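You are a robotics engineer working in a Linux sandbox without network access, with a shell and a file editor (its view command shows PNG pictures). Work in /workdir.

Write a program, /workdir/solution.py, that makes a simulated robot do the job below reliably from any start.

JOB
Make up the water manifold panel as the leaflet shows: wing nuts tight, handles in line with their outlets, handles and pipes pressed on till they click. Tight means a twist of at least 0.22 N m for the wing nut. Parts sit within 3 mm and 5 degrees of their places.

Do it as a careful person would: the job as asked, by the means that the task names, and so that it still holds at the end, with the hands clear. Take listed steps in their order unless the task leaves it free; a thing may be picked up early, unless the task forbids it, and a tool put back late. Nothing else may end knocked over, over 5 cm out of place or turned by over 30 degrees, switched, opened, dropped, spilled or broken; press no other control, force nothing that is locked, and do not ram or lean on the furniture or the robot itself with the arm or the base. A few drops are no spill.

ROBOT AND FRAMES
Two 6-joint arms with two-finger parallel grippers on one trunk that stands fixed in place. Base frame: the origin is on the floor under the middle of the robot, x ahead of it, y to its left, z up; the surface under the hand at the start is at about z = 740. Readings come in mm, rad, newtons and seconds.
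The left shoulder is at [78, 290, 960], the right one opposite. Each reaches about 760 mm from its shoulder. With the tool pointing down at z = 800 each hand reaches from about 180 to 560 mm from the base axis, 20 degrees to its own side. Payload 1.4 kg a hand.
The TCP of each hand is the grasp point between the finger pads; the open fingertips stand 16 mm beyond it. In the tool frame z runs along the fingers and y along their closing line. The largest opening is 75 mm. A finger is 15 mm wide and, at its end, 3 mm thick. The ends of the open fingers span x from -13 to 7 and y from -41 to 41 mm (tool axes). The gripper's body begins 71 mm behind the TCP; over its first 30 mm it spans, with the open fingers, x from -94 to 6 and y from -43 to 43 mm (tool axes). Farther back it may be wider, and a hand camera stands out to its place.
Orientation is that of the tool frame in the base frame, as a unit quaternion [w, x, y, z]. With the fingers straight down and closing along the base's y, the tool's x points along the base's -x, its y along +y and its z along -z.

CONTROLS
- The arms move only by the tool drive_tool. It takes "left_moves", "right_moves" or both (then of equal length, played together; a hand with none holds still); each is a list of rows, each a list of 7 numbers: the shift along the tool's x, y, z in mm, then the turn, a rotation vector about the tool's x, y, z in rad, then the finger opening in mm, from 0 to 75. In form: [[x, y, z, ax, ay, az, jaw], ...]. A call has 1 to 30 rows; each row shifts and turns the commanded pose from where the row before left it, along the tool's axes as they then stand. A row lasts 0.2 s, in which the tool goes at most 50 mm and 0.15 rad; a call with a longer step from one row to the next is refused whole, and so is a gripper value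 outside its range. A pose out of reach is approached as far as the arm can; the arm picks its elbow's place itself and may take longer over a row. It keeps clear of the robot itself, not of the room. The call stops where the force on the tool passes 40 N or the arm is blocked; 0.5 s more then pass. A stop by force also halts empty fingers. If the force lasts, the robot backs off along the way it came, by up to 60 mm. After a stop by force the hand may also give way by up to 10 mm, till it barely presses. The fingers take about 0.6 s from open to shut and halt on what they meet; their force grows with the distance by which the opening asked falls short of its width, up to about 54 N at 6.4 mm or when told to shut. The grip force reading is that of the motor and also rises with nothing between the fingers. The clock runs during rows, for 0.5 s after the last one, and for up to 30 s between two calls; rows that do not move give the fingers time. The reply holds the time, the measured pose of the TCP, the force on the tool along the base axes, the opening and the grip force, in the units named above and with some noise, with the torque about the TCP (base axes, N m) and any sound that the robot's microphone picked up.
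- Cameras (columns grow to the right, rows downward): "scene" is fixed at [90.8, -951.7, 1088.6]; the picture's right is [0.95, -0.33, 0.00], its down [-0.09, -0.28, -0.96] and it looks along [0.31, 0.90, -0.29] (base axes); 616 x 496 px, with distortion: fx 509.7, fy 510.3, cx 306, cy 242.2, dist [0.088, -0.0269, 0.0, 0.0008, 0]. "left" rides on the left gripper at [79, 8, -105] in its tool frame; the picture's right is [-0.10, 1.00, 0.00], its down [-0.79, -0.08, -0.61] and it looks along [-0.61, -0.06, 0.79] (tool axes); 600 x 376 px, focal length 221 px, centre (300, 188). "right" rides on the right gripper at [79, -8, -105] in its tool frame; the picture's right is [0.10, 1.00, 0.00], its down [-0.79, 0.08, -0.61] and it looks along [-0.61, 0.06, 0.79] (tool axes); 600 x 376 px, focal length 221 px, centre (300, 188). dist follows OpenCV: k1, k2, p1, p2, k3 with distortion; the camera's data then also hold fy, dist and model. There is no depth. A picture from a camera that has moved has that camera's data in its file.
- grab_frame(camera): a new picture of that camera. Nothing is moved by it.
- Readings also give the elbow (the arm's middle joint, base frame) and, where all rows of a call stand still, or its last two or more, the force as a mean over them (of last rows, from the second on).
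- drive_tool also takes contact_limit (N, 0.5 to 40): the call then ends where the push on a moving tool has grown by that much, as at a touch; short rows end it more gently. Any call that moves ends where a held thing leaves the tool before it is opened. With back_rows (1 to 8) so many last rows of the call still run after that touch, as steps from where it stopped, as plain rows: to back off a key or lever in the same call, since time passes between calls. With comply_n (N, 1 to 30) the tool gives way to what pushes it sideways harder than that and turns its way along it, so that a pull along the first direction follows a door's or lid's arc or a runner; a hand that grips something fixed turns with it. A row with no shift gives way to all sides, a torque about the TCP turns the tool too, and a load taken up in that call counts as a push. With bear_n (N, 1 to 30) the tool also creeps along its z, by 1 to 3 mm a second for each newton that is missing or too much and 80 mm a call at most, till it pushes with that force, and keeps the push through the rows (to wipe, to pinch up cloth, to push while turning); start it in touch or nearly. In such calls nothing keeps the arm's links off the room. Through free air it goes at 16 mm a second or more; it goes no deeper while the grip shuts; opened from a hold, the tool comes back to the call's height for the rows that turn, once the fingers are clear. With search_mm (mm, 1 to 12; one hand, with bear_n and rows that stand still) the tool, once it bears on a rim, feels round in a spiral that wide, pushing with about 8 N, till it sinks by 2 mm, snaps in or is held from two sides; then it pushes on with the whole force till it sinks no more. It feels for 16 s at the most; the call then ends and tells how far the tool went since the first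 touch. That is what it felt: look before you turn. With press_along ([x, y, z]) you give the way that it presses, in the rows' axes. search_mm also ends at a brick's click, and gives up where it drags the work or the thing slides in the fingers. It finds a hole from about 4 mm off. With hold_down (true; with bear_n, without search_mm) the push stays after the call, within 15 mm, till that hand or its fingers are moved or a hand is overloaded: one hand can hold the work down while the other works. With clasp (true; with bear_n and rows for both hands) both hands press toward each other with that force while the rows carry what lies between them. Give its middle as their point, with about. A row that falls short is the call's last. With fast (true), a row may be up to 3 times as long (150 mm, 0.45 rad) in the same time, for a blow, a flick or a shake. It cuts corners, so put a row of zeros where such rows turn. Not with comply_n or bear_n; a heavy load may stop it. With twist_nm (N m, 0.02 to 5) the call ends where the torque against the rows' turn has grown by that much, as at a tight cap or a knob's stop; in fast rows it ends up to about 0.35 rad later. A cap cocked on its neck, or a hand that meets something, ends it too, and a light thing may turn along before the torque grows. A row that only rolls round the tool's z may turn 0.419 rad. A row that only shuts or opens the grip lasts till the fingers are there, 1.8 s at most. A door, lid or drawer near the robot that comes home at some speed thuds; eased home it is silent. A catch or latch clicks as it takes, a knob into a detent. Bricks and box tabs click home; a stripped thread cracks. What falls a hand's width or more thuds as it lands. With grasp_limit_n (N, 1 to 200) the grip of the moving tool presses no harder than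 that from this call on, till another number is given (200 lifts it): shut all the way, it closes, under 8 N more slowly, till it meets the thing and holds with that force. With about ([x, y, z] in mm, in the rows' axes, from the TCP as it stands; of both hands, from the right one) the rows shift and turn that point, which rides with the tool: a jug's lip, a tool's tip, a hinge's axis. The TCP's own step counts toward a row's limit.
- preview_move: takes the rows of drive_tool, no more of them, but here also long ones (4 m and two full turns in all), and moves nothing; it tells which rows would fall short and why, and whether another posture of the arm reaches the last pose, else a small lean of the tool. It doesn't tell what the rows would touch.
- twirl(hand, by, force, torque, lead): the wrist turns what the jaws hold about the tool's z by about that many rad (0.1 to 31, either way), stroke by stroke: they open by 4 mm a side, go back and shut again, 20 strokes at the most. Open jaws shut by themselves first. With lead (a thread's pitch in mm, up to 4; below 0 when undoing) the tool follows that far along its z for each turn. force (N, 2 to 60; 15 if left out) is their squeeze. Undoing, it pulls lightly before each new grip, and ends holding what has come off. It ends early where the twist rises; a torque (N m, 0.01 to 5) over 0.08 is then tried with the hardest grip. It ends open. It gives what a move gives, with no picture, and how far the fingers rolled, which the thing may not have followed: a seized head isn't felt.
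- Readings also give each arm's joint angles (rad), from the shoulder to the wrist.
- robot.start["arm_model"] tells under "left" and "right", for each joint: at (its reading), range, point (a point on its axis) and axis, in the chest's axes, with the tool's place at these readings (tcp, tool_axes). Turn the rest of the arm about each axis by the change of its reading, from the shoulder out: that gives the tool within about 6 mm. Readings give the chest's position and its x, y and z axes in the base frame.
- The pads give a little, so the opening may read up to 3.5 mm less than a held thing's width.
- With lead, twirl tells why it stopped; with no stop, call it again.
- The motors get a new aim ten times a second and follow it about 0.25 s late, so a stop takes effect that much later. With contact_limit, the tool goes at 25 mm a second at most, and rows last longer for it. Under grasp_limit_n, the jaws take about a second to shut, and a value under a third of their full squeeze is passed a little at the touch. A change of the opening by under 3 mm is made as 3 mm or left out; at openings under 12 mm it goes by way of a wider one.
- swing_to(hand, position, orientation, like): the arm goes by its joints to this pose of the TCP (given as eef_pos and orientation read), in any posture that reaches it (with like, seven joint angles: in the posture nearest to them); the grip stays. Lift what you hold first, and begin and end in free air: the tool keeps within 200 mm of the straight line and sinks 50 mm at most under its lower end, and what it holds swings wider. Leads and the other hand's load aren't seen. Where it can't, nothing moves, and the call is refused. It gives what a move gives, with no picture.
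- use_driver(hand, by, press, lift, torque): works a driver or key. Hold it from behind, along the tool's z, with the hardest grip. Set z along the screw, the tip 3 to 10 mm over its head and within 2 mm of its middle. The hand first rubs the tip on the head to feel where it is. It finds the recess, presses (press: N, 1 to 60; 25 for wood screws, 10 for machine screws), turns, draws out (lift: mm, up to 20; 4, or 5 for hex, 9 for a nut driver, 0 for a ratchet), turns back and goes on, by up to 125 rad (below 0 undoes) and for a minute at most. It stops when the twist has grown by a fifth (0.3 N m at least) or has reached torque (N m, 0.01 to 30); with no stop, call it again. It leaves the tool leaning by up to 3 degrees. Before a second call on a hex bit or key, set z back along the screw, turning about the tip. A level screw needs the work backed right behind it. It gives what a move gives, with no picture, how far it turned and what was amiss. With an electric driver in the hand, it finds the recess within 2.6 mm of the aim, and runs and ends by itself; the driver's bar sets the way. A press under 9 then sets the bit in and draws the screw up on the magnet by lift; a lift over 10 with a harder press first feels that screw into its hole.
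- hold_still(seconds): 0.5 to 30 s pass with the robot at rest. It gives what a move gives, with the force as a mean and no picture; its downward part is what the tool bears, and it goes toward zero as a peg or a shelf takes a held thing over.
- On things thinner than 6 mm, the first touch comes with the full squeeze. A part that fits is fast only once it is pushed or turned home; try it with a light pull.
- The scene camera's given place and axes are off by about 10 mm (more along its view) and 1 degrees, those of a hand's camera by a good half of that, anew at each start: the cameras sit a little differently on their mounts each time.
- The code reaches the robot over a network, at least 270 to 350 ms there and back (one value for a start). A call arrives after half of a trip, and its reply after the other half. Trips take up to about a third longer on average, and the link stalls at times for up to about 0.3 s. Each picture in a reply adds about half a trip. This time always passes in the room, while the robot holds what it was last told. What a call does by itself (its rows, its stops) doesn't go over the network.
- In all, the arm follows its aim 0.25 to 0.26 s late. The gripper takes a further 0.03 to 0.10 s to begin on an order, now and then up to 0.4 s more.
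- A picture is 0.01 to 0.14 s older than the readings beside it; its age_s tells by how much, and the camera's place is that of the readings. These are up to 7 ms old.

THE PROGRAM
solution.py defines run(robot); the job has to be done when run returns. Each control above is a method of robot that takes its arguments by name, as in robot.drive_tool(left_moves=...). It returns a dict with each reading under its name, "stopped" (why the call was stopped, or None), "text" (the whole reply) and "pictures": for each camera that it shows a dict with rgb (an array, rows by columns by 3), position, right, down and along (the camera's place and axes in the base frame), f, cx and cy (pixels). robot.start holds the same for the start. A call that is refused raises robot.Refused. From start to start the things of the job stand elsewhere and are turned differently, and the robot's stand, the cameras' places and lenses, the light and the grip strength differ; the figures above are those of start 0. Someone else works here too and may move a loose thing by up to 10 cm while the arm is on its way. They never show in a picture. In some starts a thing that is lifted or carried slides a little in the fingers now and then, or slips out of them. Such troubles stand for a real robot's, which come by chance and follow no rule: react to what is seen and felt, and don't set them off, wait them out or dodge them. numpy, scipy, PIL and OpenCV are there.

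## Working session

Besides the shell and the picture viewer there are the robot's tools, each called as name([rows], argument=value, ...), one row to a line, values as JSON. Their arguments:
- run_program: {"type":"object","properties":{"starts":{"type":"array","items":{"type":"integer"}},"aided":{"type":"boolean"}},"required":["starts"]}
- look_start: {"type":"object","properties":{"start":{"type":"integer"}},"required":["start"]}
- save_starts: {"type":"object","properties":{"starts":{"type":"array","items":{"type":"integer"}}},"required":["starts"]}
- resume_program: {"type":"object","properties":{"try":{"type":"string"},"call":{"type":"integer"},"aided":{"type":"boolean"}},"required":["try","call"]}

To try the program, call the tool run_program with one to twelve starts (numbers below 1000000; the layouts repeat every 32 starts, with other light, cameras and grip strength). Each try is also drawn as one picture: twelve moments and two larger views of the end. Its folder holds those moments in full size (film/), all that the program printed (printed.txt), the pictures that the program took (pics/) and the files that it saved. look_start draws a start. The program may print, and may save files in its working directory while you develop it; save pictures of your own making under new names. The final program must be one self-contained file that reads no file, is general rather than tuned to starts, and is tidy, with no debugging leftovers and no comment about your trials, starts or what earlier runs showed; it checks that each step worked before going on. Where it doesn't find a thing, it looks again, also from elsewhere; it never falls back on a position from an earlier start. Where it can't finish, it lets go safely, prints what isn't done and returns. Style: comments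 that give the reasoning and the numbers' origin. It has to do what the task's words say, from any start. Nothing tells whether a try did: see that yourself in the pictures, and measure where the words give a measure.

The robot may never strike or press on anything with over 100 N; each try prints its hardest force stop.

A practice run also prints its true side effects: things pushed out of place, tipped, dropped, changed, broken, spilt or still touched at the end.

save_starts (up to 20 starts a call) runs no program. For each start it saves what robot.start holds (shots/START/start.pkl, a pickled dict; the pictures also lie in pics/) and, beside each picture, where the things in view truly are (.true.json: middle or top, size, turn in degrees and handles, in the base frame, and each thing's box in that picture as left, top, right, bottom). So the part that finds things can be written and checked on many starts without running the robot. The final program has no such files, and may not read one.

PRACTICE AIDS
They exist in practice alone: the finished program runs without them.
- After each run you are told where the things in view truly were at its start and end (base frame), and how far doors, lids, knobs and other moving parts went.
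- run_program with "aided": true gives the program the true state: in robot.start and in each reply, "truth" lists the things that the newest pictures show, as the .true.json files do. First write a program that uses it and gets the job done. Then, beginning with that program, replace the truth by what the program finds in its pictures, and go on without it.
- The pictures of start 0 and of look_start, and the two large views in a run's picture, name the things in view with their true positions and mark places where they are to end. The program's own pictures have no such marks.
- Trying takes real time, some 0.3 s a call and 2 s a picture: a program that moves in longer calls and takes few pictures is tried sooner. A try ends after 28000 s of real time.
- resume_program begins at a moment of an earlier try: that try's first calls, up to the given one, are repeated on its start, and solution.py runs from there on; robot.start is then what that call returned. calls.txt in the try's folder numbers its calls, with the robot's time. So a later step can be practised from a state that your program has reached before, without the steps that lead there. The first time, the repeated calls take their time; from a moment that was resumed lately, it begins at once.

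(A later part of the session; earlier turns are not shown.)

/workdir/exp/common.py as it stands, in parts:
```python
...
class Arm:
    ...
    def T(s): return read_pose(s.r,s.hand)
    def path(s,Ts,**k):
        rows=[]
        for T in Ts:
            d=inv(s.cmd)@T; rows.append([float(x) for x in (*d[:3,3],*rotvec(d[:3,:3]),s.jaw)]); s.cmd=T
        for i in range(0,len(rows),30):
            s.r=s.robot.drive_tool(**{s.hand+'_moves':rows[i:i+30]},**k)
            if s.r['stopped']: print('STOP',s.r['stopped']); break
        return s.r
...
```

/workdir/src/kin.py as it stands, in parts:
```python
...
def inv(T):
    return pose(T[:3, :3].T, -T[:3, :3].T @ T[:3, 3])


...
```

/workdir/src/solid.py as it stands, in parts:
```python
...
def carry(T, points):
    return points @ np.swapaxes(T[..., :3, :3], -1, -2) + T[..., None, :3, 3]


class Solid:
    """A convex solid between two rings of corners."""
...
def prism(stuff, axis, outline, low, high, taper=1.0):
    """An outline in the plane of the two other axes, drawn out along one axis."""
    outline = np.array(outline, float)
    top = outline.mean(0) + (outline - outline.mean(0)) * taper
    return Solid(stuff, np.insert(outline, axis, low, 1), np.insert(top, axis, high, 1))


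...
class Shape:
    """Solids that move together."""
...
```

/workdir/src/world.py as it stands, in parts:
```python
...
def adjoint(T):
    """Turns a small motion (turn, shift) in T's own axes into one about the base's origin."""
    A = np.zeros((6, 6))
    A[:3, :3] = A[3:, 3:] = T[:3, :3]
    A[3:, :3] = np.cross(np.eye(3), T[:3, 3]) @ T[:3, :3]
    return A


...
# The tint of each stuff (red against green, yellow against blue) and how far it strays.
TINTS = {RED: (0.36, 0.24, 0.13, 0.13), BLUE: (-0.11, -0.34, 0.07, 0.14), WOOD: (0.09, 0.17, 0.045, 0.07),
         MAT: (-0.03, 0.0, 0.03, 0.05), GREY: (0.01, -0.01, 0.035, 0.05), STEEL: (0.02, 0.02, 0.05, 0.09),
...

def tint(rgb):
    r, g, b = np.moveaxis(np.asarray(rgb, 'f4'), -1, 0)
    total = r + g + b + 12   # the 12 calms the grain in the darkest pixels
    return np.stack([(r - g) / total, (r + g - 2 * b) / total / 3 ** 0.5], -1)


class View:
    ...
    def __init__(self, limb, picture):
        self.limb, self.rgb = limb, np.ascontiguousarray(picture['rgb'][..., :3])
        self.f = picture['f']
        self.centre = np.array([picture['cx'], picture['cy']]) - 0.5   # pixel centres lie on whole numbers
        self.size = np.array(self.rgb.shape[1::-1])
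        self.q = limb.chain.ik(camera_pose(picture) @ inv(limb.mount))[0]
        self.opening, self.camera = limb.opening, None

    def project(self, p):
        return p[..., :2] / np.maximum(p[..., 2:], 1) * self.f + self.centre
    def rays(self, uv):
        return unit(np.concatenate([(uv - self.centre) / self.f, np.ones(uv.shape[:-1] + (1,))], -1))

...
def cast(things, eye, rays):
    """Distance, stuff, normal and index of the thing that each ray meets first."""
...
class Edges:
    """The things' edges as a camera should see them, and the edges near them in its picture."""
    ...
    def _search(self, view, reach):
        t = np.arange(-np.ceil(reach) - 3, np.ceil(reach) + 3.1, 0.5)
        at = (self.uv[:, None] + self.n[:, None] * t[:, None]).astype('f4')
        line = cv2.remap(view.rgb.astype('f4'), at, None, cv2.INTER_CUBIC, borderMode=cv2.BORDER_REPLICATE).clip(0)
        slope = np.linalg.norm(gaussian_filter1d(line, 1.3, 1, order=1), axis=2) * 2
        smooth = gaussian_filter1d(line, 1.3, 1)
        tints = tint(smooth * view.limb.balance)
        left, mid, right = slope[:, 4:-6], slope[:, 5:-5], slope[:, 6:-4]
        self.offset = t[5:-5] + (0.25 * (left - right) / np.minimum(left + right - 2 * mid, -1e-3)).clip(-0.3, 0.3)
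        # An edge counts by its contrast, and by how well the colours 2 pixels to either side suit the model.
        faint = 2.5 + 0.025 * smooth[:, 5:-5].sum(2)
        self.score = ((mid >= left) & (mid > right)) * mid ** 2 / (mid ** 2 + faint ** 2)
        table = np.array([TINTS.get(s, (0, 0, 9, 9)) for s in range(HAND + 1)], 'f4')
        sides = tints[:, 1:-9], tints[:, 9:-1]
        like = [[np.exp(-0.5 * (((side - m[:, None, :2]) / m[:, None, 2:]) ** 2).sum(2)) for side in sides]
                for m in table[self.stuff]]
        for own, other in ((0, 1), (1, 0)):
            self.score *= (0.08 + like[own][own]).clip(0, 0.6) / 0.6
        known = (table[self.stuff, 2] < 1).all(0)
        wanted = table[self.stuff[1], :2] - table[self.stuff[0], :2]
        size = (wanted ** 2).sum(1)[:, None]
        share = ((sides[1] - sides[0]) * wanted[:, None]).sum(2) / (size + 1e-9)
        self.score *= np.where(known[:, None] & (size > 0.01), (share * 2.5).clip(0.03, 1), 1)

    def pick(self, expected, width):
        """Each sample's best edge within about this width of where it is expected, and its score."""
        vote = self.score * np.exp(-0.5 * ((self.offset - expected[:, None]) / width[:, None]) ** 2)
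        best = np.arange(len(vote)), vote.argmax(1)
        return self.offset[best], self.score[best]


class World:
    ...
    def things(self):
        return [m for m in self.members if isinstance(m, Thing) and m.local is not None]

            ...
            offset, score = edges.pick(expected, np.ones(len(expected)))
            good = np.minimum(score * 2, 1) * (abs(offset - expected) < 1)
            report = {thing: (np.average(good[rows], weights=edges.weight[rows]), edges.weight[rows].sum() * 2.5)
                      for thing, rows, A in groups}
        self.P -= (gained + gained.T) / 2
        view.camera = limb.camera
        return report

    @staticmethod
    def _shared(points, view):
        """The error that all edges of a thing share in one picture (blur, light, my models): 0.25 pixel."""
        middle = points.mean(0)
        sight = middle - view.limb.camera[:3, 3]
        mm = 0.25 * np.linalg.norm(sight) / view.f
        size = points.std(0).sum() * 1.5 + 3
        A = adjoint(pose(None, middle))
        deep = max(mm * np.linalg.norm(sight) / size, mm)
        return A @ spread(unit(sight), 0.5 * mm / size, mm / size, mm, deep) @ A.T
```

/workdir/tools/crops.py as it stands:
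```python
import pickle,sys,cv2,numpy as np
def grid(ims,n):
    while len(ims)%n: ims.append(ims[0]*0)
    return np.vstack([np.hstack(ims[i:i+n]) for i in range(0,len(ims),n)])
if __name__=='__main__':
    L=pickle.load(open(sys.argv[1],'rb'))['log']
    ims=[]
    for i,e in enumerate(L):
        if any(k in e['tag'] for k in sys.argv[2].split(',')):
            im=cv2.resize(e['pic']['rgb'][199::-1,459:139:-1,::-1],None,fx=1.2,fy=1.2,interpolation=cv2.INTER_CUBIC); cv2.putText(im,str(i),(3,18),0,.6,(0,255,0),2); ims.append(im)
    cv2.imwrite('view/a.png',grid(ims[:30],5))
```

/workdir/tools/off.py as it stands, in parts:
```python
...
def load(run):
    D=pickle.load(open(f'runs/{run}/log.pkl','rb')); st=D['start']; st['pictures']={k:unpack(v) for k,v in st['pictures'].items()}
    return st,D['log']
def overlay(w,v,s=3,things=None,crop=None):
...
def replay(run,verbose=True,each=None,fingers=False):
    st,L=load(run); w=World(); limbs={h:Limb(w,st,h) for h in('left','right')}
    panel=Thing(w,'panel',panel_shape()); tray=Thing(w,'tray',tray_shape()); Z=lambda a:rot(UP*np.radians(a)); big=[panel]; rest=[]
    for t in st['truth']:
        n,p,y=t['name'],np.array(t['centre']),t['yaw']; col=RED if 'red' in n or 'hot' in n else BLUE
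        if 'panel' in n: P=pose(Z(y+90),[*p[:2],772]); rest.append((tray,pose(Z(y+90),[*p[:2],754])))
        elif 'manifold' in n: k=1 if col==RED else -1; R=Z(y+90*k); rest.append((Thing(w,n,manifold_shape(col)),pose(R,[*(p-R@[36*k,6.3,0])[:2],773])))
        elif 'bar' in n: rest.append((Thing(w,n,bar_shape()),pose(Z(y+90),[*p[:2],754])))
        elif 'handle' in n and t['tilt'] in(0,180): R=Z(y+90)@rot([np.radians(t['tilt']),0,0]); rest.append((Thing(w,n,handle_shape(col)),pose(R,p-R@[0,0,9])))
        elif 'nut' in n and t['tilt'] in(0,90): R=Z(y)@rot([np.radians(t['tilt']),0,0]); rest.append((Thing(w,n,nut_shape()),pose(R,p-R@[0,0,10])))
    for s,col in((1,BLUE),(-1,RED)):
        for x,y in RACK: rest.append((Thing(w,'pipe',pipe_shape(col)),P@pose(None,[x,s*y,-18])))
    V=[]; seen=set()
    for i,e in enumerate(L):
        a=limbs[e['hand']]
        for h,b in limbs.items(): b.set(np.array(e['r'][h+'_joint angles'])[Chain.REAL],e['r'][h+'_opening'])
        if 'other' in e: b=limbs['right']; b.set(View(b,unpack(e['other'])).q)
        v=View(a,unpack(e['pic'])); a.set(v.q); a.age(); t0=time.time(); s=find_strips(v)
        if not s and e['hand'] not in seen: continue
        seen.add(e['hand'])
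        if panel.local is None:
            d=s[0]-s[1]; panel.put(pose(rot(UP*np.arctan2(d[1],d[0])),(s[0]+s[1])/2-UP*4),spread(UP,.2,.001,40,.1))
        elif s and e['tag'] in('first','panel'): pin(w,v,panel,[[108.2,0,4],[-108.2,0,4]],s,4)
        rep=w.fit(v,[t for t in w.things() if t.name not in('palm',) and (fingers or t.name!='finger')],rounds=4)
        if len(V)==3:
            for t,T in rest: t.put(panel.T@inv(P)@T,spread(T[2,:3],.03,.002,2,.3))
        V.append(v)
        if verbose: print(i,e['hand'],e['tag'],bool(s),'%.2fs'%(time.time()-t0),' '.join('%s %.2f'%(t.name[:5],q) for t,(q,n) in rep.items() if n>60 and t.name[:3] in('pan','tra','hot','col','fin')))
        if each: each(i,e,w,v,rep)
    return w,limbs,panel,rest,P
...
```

```bash
cd /workdir; export OMP_NUM_THREADS=1; cat > /tmp/c.py <<'E'
import sys; sys.path.insert(0,'tools')
from off import *
ims=[]
for run in sys.argv[1:]:
    stat={}
    def each(i,e,w,v,rep):
        if i<8: return
        if run=='005_start10' and i in(9,28): ims.append(overlay(w,v,4,crop=(180,0,420,190)))
        uv=np.mgrid[0:600:3,0:376:3].reshape(2,-1).T.astype(float); C=v.limb.camera
        d,s,n,k=cast(w.things(),C[:3,3],v.rays(uv)@C[:3,:3].T); S=s.reshape(200,-1).astype('u1'); ok=(cv2.erode(S,np.ones((2,2)))==cv2.dilate(S,np.ones((2,2)))).ravel()
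        px=cv2.GaussianBlur(v.rgb,(0,0),.7)[uv[:,1].astype(int),uv[:,0].astype(int)]
        for c in range(1,11): stat.setdefault((e['hand'],c),[]).append(px[ok&(s==c)&(d<450)])
    w,limbs,*_=replay(run,False,each)
    for h in('left','right'):
        print(run[4:],h[0],' '.join('%s %s'%('.RBWMGSbKOH'[c],(np.percentile(tint(np.vstack(stat[h,c])),[10,50,90],axis=0).T*100).round().astype(int).tolist()) for c in (1,2,3,4,5,7,8) if len(np.vstack(stat[h,c]))).replace(', ',' ').replace('[[','').replace(']]',' |').replace('] [','/'), [int(np.median(np.vstack(stat[h,c]))) for c in(3,4,8,10)])
if ims: cv2.imwrite('view/a.png',np.hstack(ims))
E
python3 /tmp/c.py 005_start10 005_start13 & python3 /tmp/c.py 005_start7 005_start0; wait
```

```text
start10 l R 26 38 49/17 26 35 | B -12 -9 -3/-31 -26 -15 | W 9 10 11/18 19 22 | M -1 1 2/5 7 10 | G 2 5 7/4 9 13 | b 7 14 19/24 34 43 | K 3 5 6/6 8 10 | [138, 70, 55, 38]
start10 r R 31 43 52/22 30 37 | B -7 -3 -1/-24 -15 -13 | W 10 11 12/19 20 22 | M 0 1 3/4 7 11 | G 3 5 8/5 8 13 | b 10 17 37/27 37 46 | K 1 3 6/3 5 9 | [147, 67, 36, 45]
start13 l R 21 28 32/13 18 21 | B -11 -8 -4/-32 -27 -17 | W 7 8 12/15 16 20 | M -2 -1 1/1 3 6 | G 2 4 6/2 6 9 | b 5 11 17/19 31 42 | K -1 3 5/0 4 7 | [141, 79, 48, 46]
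start13 r R 25 39 47/17 27 33 | B -11 -9 -7/-30 -26 -21 | W 6 7 9/15 17 20 | M -4 -3 0/1 3 7 | G -1 1 2/1 3 7 | b 3 12 38/17 35 48 | K -3 -2 2/-1 2 7 | [141, 72, 49, 56]
start7 l R 13 23 37/5 14 25 | B -12 -9 -6/-36 -29 -16 | W 0 5 9/7 12 16 | M -3 -2 0/-2 0 3 | G -1 2 4/-2 1 6 | b 1 9 13/11 28 36 | K -2 1 3/-3 2 4 | [204, 111, 75, 74]
start7 r R 25 37 46/14 24 31 | B -10 -9 -7/-34 -32 -26 | W 6 7 9/12 13 16 | M -3 -2 1/-2 0 3 | G 0 2 4/-2 1 5 | b 8 13 34/24 33 44 | K -2 -1 1/-4 -2 0 | [172, 89, 66, 65]
start0 l R 17 32 44/9 21 30 | B -12 -9 -4/-35 -29 -19 | W 8 8 10/16 17 19 | M -2 -1 1/1 4 7 | G 1 3 6/2 5 10 | b 6 12 17/20 32 41 | K 2 4 5/5 7 8 | [120, 60, 49, 35]
start0 r R 27 37 47/17 24 32 | B -12 -9 -4/-37 -32 -20 | W 7 8 9/14 16 17 | M -3 -1 1/-1 1 6 | G 0 2 4/-1 2 5 | b 7 12 35/22 32 45 | K -1 1 4/-2 1 6 | [137, 65, 38, 49]
```

View /workdir/view/a.png

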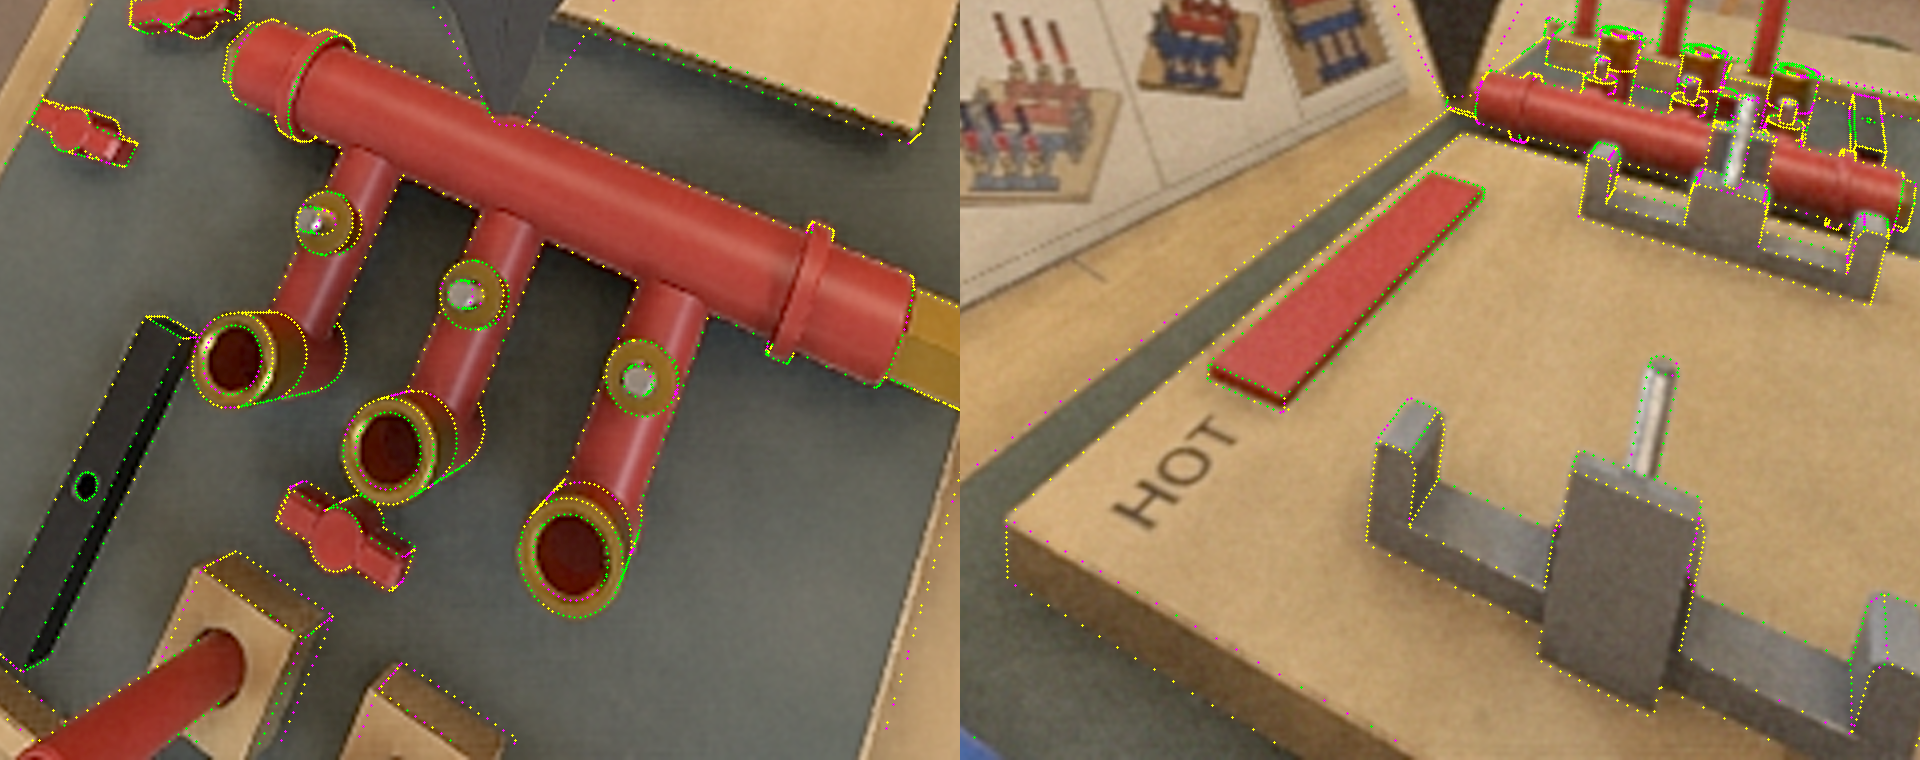

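```bash
cd /workdir; export OMP_NUM_THREADS=1; python3 - <<'E'
s=open('src/world.py').read()
a=s.index('TINTS = {'); b=s.index('def tint(')
s=s[:a]+'''TINTS = {RED: (0.35, 0.23, 0.13, 0.13), BLUE: (-0.09, -0.28, 0.06, 0.11), WOOD: (0.08, 0.17, 0.04, 0.055),
         MAT: (-0.01, 0.035, 0.03, 0.05), GREY: (0.02, 0.045, 0.035, 0.05), STEEL: (0.03, 0.05, 0.06, 0.09),
         BRASS: (0.12, 0.32, 0.09, 0.12), BLACK: (0.015, 0.04, 0.04, 0.055), HAND: (0.015, 0.03, 0.04, 0.055)}


'''+s[b:]
a=s.index('        sides = tints[:, 1:-9]'); b=s.index('    def pick(')
s=s[:a]+'''        sides, usual = (tints[:, 1:-9], tints[:, 9:-1]), table[self.stuff][:, :, None]
        wanted = (usual[1] - usual[0])[..., :2] * (usual[..., 2:] < 1).all(0)
        size = (wanted ** 2).sum(2) + 1e-9
        for seen, own, toward in zip(sides, usual, (wanted, -wanted)):
            off = seen - own[..., :2]
            off -= toward * ((off * toward).sum(2) / size).clip(0, 0.35)[..., None]   # colour bleeds over an edge
            self.score *= (0.08 + np.exp(-0.5 * ((off / own[..., 2:]) ** 2).sum(2))).clip(0, 0.5) / 0.5
        share = ((sides[1] - sides[0]) * wanted).sum(2) / size
        self.score *= np.where(size > 0.01, (share * 3.5).clip(0.03, 1), 1)

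'''+s[b:]
s=s.replace('''        self.opening, self.camera = limb.opening, None
''','''        self.opening, self.camera = limb.opening, None
        self.floats = self.rgb.astype('f4')
''').replace("cv2.remap(view.rgb.astype('f4'),","cv2.remap(view.floats,")
s=s.replace('''    @staticmethod
    def _shared''','''    def even_out(self, view):
        """Sets the camera's white balance so that the mat has its usual tint."""
        uv = np.mgrid[10:view.size[0]:12, 5:view.size[1]:12].reshape(2, -1).T
        C = view.limb.camera
        mat = uv[cast(self.things(), C[:3, 3], view.rays(uv) @ C[:3, :3].T)[1] == MAT]
        if len(mat) > 40:
            rgb = view.floats[mat[:, 1], mat[:, 0]] + 4
            gains = np.array([0.34, 0.35, 0.31]) / np.median(rgb / rgb.sum(1, keepdims=True), 0)
            view.limb.balance += 0.4 * (gains.clip(0.85, 1.15) - view.limb.balance).astype('f4')

    @staticmethod
    def _shared''')
open('src/world.py','w').write(s)
s=open('tools/off.py').read()
s=s.replace("        V.append(v)\n","        V.append(v); w.even_out(v)\n")
open('tools/off.py','w').write(s)
E
cat > tools/refine.py <<'E'
import sys; sys.path.insert(0,'tools')
from off import *
import off
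from scipy.spatial import cKDTree
PAR=pickle.load(open('par.pkl','rb')) if os.path.exists('par.pkl') else {}
def v(n,x): return PAR.setdefault(n,float(x))
def tray_shape():
    x,y,rx,ry=v('t.x',164.5),v('t.y',394),v('t.rx',165),v('t.ry',401); w=v('t.bw',18); b=v('t.lip',-1.5)
    parts=[box(MAT,-x,x,-y,y,b,0),box(WOOD,-rx,rx,-ry,ry,-14,b)]
    for s in(1,-1):
        parts.append(box(WOOD,-rx,rx,s*v('t.ri',393.8),s*ry,b,v('t.rh',14)))
        parts+=[box(WOOD,a+v('t.bx',0)-w,a+v('t.bx',0)+w,s*v('t.by',345)-w,s*v('t.by',345)+w,0,v('t.bh',20)) for a,_ in RACK]
    return Shape(parts)
F0=FINGER.copy()
def finger_shape(side):
    F=[[v(f'f{i}.{j}',x) if (j>0 or i in(0,4)) else x for j,x in enumerate(r)] for i,r in enumerate(F0)]
    rings=[[(x,side*y,z) for x,y in((x0,y0),(x1,y0),(x1,y1),(x0,y1))] for z,x0,x1,y0,y1 in F]
    return Shape([Solid(HAND,a,b) for a,b in zip(rings,rings[1:])])
def handle_shape(colour):
    L,a,b,w=v('h.L',19.7),v('h.z0',4.6),v('h.z1',16.3),v('h.w',4.6); c=1.2
    return Shape([rod(colour,2,(0,0),v('h.r',8),0,v('h.h',17.6)),prism(colour,1,[(c-L,a),(L-c,a),(L,a+c),(L,b-c),(L-c,b),(c-L,b),(-L,b-c),(-L,a+c)],-w,w),rod(HOLE,2,(0,0),v('h.hr',4.4),-.05,1,sides=12)])
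def nut_shape():
    wing=np.array([(v(f'n.a{i}',a),v(f'n.b{i}',b)) for i,(a,b) in enumerate([(6.6,2.4),(12.1,4.1),(18.9,12),(17.9,19.9),(12.1,19.9),(6,10.8)])]); w=v('n.w',1.2)
    return Shape([rod(STEEL,2,(0,0),v('n.r',7.2),0,v('n.h',11),taper=.9)]+[prism(STEEL,1,wing*[k,1],-w,w) for k in(1,-1)])
for f in(tray_shape,finger_shape,handle_shape,nut_shape): setattr(off,f.__name__,f)
def maker(t):
    if t.name=='tray': return 't',tray_shape
    if t.name=='finger': return 'f',lambda:finger_shape(1 if t is t.carrier.fingers[0] else -1)
    if 'handle' in t.name: return 'h',lambda:handle_shape(RED if 'red' in t.name else BLUE)
    if 'nut' in t.name: return 'n',nut_shape
    return None,None
tray_shape();finger_shape(1);handle_shape(1);nut_shape(); names=list(PAR); N=len(names)
H=np.zeros((N,N)); B=np.zeros(N); ims=[]; Q={}
for run in sys.argv[2:]:
    der={}; acc={}
    def each(i,e,w,vw,rep):
        for t,(q,n) in rep.items():
            if n>60: Q.setdefault(t.name,[]).append(q)
        if i<8: return
        if e['tag']=='gripper' and i in(73,80,83,84) or e['tag']=='jaw' and i>20: ims.append(overlay(w,vw,2,crop=(150,0,450,300)))
        T=[t for t in w.things() if maker(t)[0]]; R=float(sys.argv[1]); ed=Edges(vw,T,[t for t in w.things() if t not in T],R*1.5)
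        o,sc=ed.pick(np.zeros(len(ed.uv)),np.full(len(ed.uv),R)); W=ed.weight*sc/(1+(2*o/R)**2)
        for k in np.unique(ed.which):
            t=T[k]; p,f=maker(t); m=ed.which==k
            if t not in der:
                D=np.zeros((N,len(t.shape.edges),3))
                for j,n in enumerate(names):
                    if n[0]==p: PAR[n]+=1e-7; x=f().edges[:,0]; PAR[n]-=1e-7; D[j]=(x-t.shape.edges[:,0])*1e7
                der[t]=D,cKDTree(t.shape.edges[:,0])
            D,tree=der[t]; idx=tree.query(carry(inv(t.T),ed.points[m]))[1]
            J=np.einsum('jnc,nc->nj',D[:,idx],ed.J[m,3:]@t.T[:3,:3]); J=np.c_[J,ed.J[m]@adjoint(t.T)*(p!='f')]; ww=W[m]*(5 if p=='f' and t.carrier is not vw.limb else 1)
            a=acc.setdefault(t,[np.zeros((N+6,N+6)),np.zeros(N+6)]); a[0]+=J.T@(J*ww[:,None]); a[1]+=J.T@(ww*o[m])
    replay(run,False,each,fingers=os.environ.get('FING'))
    for h,b in acc.values():
        K=h[:N,N:]@np.linalg.inv(h[N:,N:]+np.diag([1e3]*3+[10]*3)); H+=h[:N,:N]-K@h[N:,:N]; B+=b[:N]-K@b[N:]
x=np.linalg.solve(H+np.eye(N)*3,B)*1.4
for n,d in zip(names,x): PAR[n]+=d
pickle.dump(PAR,open('par.pkl','wb'))
print({n:round(float(a),1) for n,a in PAR.items() if n[0]!='f'}); print(np.array([[PAR.get(f'f{i}.{j}',x) for j,x in enumerate(r)] for i,r in enumerate(F0)]).round(1).tolist())
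print({n:round(float(np.median(q)),2) for n,q in Q.items()})
if ims: cv2.imwrite('view/a.png',grid(ims,3))
E
rm -f par.pkl; python3 tools/refine.py 5 005_start0 >/dev/null;  python3 tools/refine.py 4 005_start0
```

```text
{'t.x': 163.4, 't.y': 394.2, 't.rx': 163.5, 't.ry': 397.9, 't.bw': 17.8, 't.lip': -1.1, 't.ri': 395.0, 't.rh': 12.8, 't.bx': 0.2, 't.by': 346.8, 't.bh': 20.6, 'h.L': 19.7, 'h.z0': 3.6, 'h.z1': 16.1, 'h.w': 4.4, 'h.r': 8.0, 'h.h': 16.8, 'h.hr': 4.2, 'n.a0': 6.9, 'n.b0': 2.5, 'n.a1': 12.4, 'n.b1': 4.2, 'n.a2': 19.0, 'n.b2': 12.1, 'n.a3': 18.1, 'n.b3': 20.2, 'n.a4': 12.0, 'n.b4': 20.0, 'n.a5': 6.2, 'n.b5': 10.7, 'n.w': 0.1, 'n.r': 6.5, 'n.h': 11.2}
[[15.6, -2.6, 4.9, 0.9, 1.6], [10.0, -10.4, 5.8, 0.3, 2.6], [-12.0, -28.7, 5.6, 1.0, 7.6], [-40.0, -55.0, 5.2, 1.4, 19.5], [-61.6, -91.6, 5.5, 2.5, 31.8]]
{'panel': 0.87, 'tray': 0.7, 'hot manifold': 0.74, 'cold manifold': 0.82, 'clamp bar': 0.89, 'wing nut': 0.91, 'pipe': 0.84, 'red valve handle': 0.89}
```

View /workdir/view/a.png

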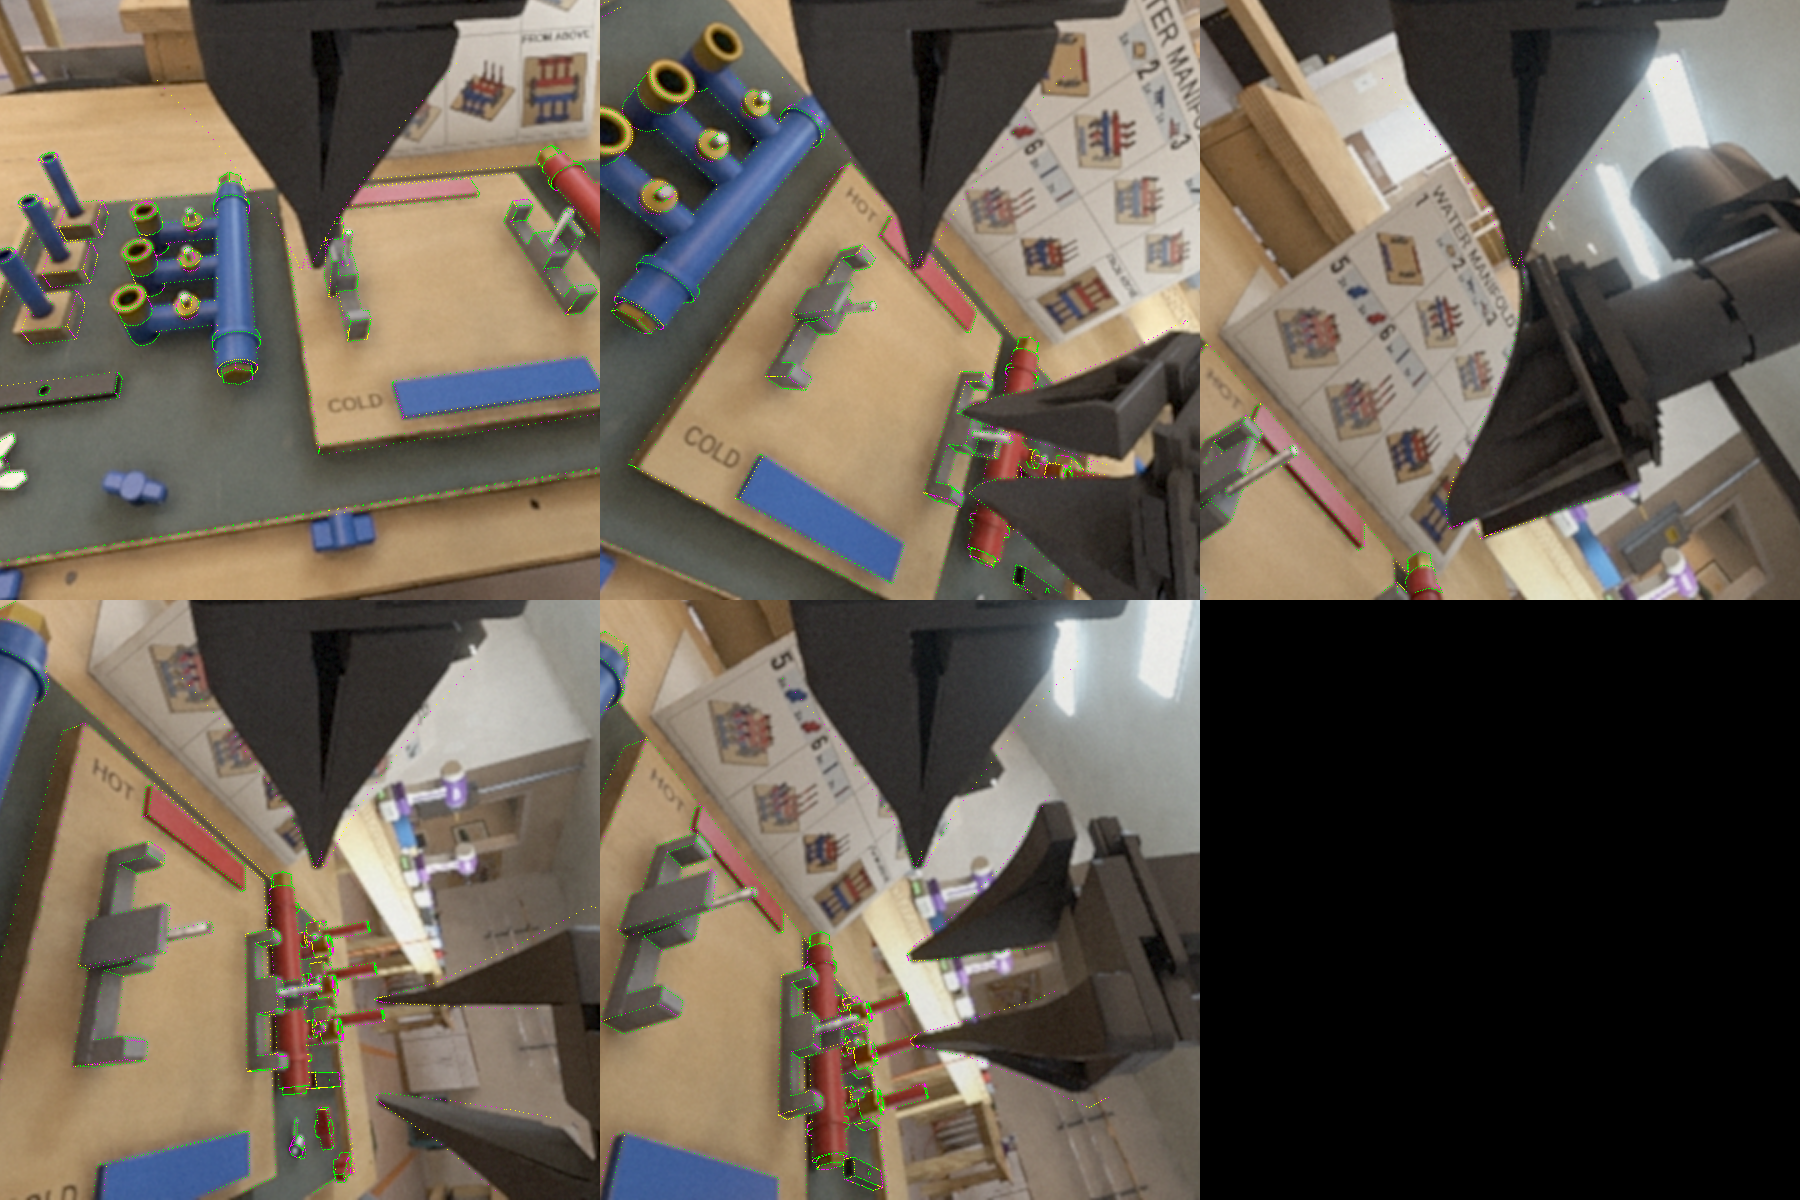

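```bash
cd /workdir && ls -la . src exp tools runs && wc -l src/*.py
```

```text
.:
total 64
drwxr-xr-x 10 agent agent 4096 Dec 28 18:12 .
drwxr-xr-x 22 root  root  4096 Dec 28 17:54 ..
-rw-r--r--  1 agent agent 2127 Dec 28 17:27 D.pkl
drwxr-xr-x  2 agent agent 4096 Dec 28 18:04 exp
-rw-r--r--  1 agent agent 1524 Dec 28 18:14 par.pkl
drwxr-xr-x  2 agent agent 4096 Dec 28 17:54 pics
drwxr-xr-x 11 agent agent 4096 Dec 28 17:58 runs
drwxr-xr-x 33 agent agent 4096 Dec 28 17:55 shots
-rw-r--r--  1 agent agent 9029 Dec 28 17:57 solution.py
drwxr-xr-x  2 agent agent 4096 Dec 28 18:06 src
drwxr-xr-x  3 agent agent 4096 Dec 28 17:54 start0
drwxr-xr-x  2 agent agent 4096 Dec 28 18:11 tools
drwxr-xr-x  2 agent agent 4096 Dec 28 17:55 view

exp:
total 16
drwxr-xr-x  2 agent agent 4096 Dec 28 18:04 .
drwxr-xr-x 10 agent agent 4096 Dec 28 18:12 ..
-rw-r--r--  1 agent agent 2892 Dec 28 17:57 collect.py
-rw-r--r--  1 agent agent 2164 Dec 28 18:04 common.py

runs:
total 44
drwxr-xr-x 11 agent agent 4096 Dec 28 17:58 .
drwxr-xr-x 10 agent agent 4096 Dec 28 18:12 ..
drwxr-xr-x  2 agent agent 4096 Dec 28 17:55 003_start0
drwxr-xr-x  2 agent agent 4096 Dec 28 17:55 004_start0
drwxr-xr-x  2 agent agent 4096 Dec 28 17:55 004_start16
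drwxr-xr-x  4 agent agent 4096 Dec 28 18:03 005_start0
drwxr-xr-x  4 agent agent 4096 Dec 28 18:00 005_start10
drwxr-xr-x  4 agent agent 4096 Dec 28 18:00 005_start13
drwxr-xr-x  4 agent agent 4096 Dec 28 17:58 005_start26
drwxr-xr-x  4 agent agent 4096 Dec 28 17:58 005_start27
drwxr-xr-x  4 agent agent 4096 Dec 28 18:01 005_start7

src:
total 56
drwxr-xr-x  2 agent agent  4096 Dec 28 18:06 .
drwxr-xr-x 10 agent agent  4096 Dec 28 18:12 ..
-rw-r--r--  1 agent agent  2422 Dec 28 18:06 find.py
-rw-r--r--  1 agent agent   162 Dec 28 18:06 head.py
-rw-r--r--  1 agent agent  3886 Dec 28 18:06 kin.py
-rw-r--r--  1 agent agent  4487 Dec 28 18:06 shapes.py
-rw-r--r--  1 agent agent  4442 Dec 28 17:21 solid.py
-rw-r--r--  1 agent agent 17504 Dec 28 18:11 world.py

tools:
total 48
drwxr-xr-x  2 agent agent 4096 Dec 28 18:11 .
drwxr-xr-x 10 agent agent 4096 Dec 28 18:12 ..
-rw-r--r--  1 agent agent  574 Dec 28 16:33 crops.py
-rw-r--r--  1 agent agent  465 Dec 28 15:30 ls_truth.py
-rw-r--r--  1 agent agent 3759 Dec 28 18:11 off.py
-rw-r--r--  1 agent agent 1821 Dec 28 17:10 ortho.py
-rw-r--r--  1 agent agent 3976 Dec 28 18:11 refine.py
-rw-r--r--  1 agent agent 3307 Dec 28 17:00 sfm.py
-rw-r--r--  1 agent agent 6185 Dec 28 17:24 shapefit.py
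-rw-r--r--  1 agent agent 2730 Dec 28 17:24 shapes0.py
-rw-r--r--  1 agent agent  960 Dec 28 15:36 tab.py
   48 src/find.py
    5 src/head.py
  104 src/kin.py
   89 src/shapes.py
   89 src/solid.py
  367 src/world.py
  702 total
```

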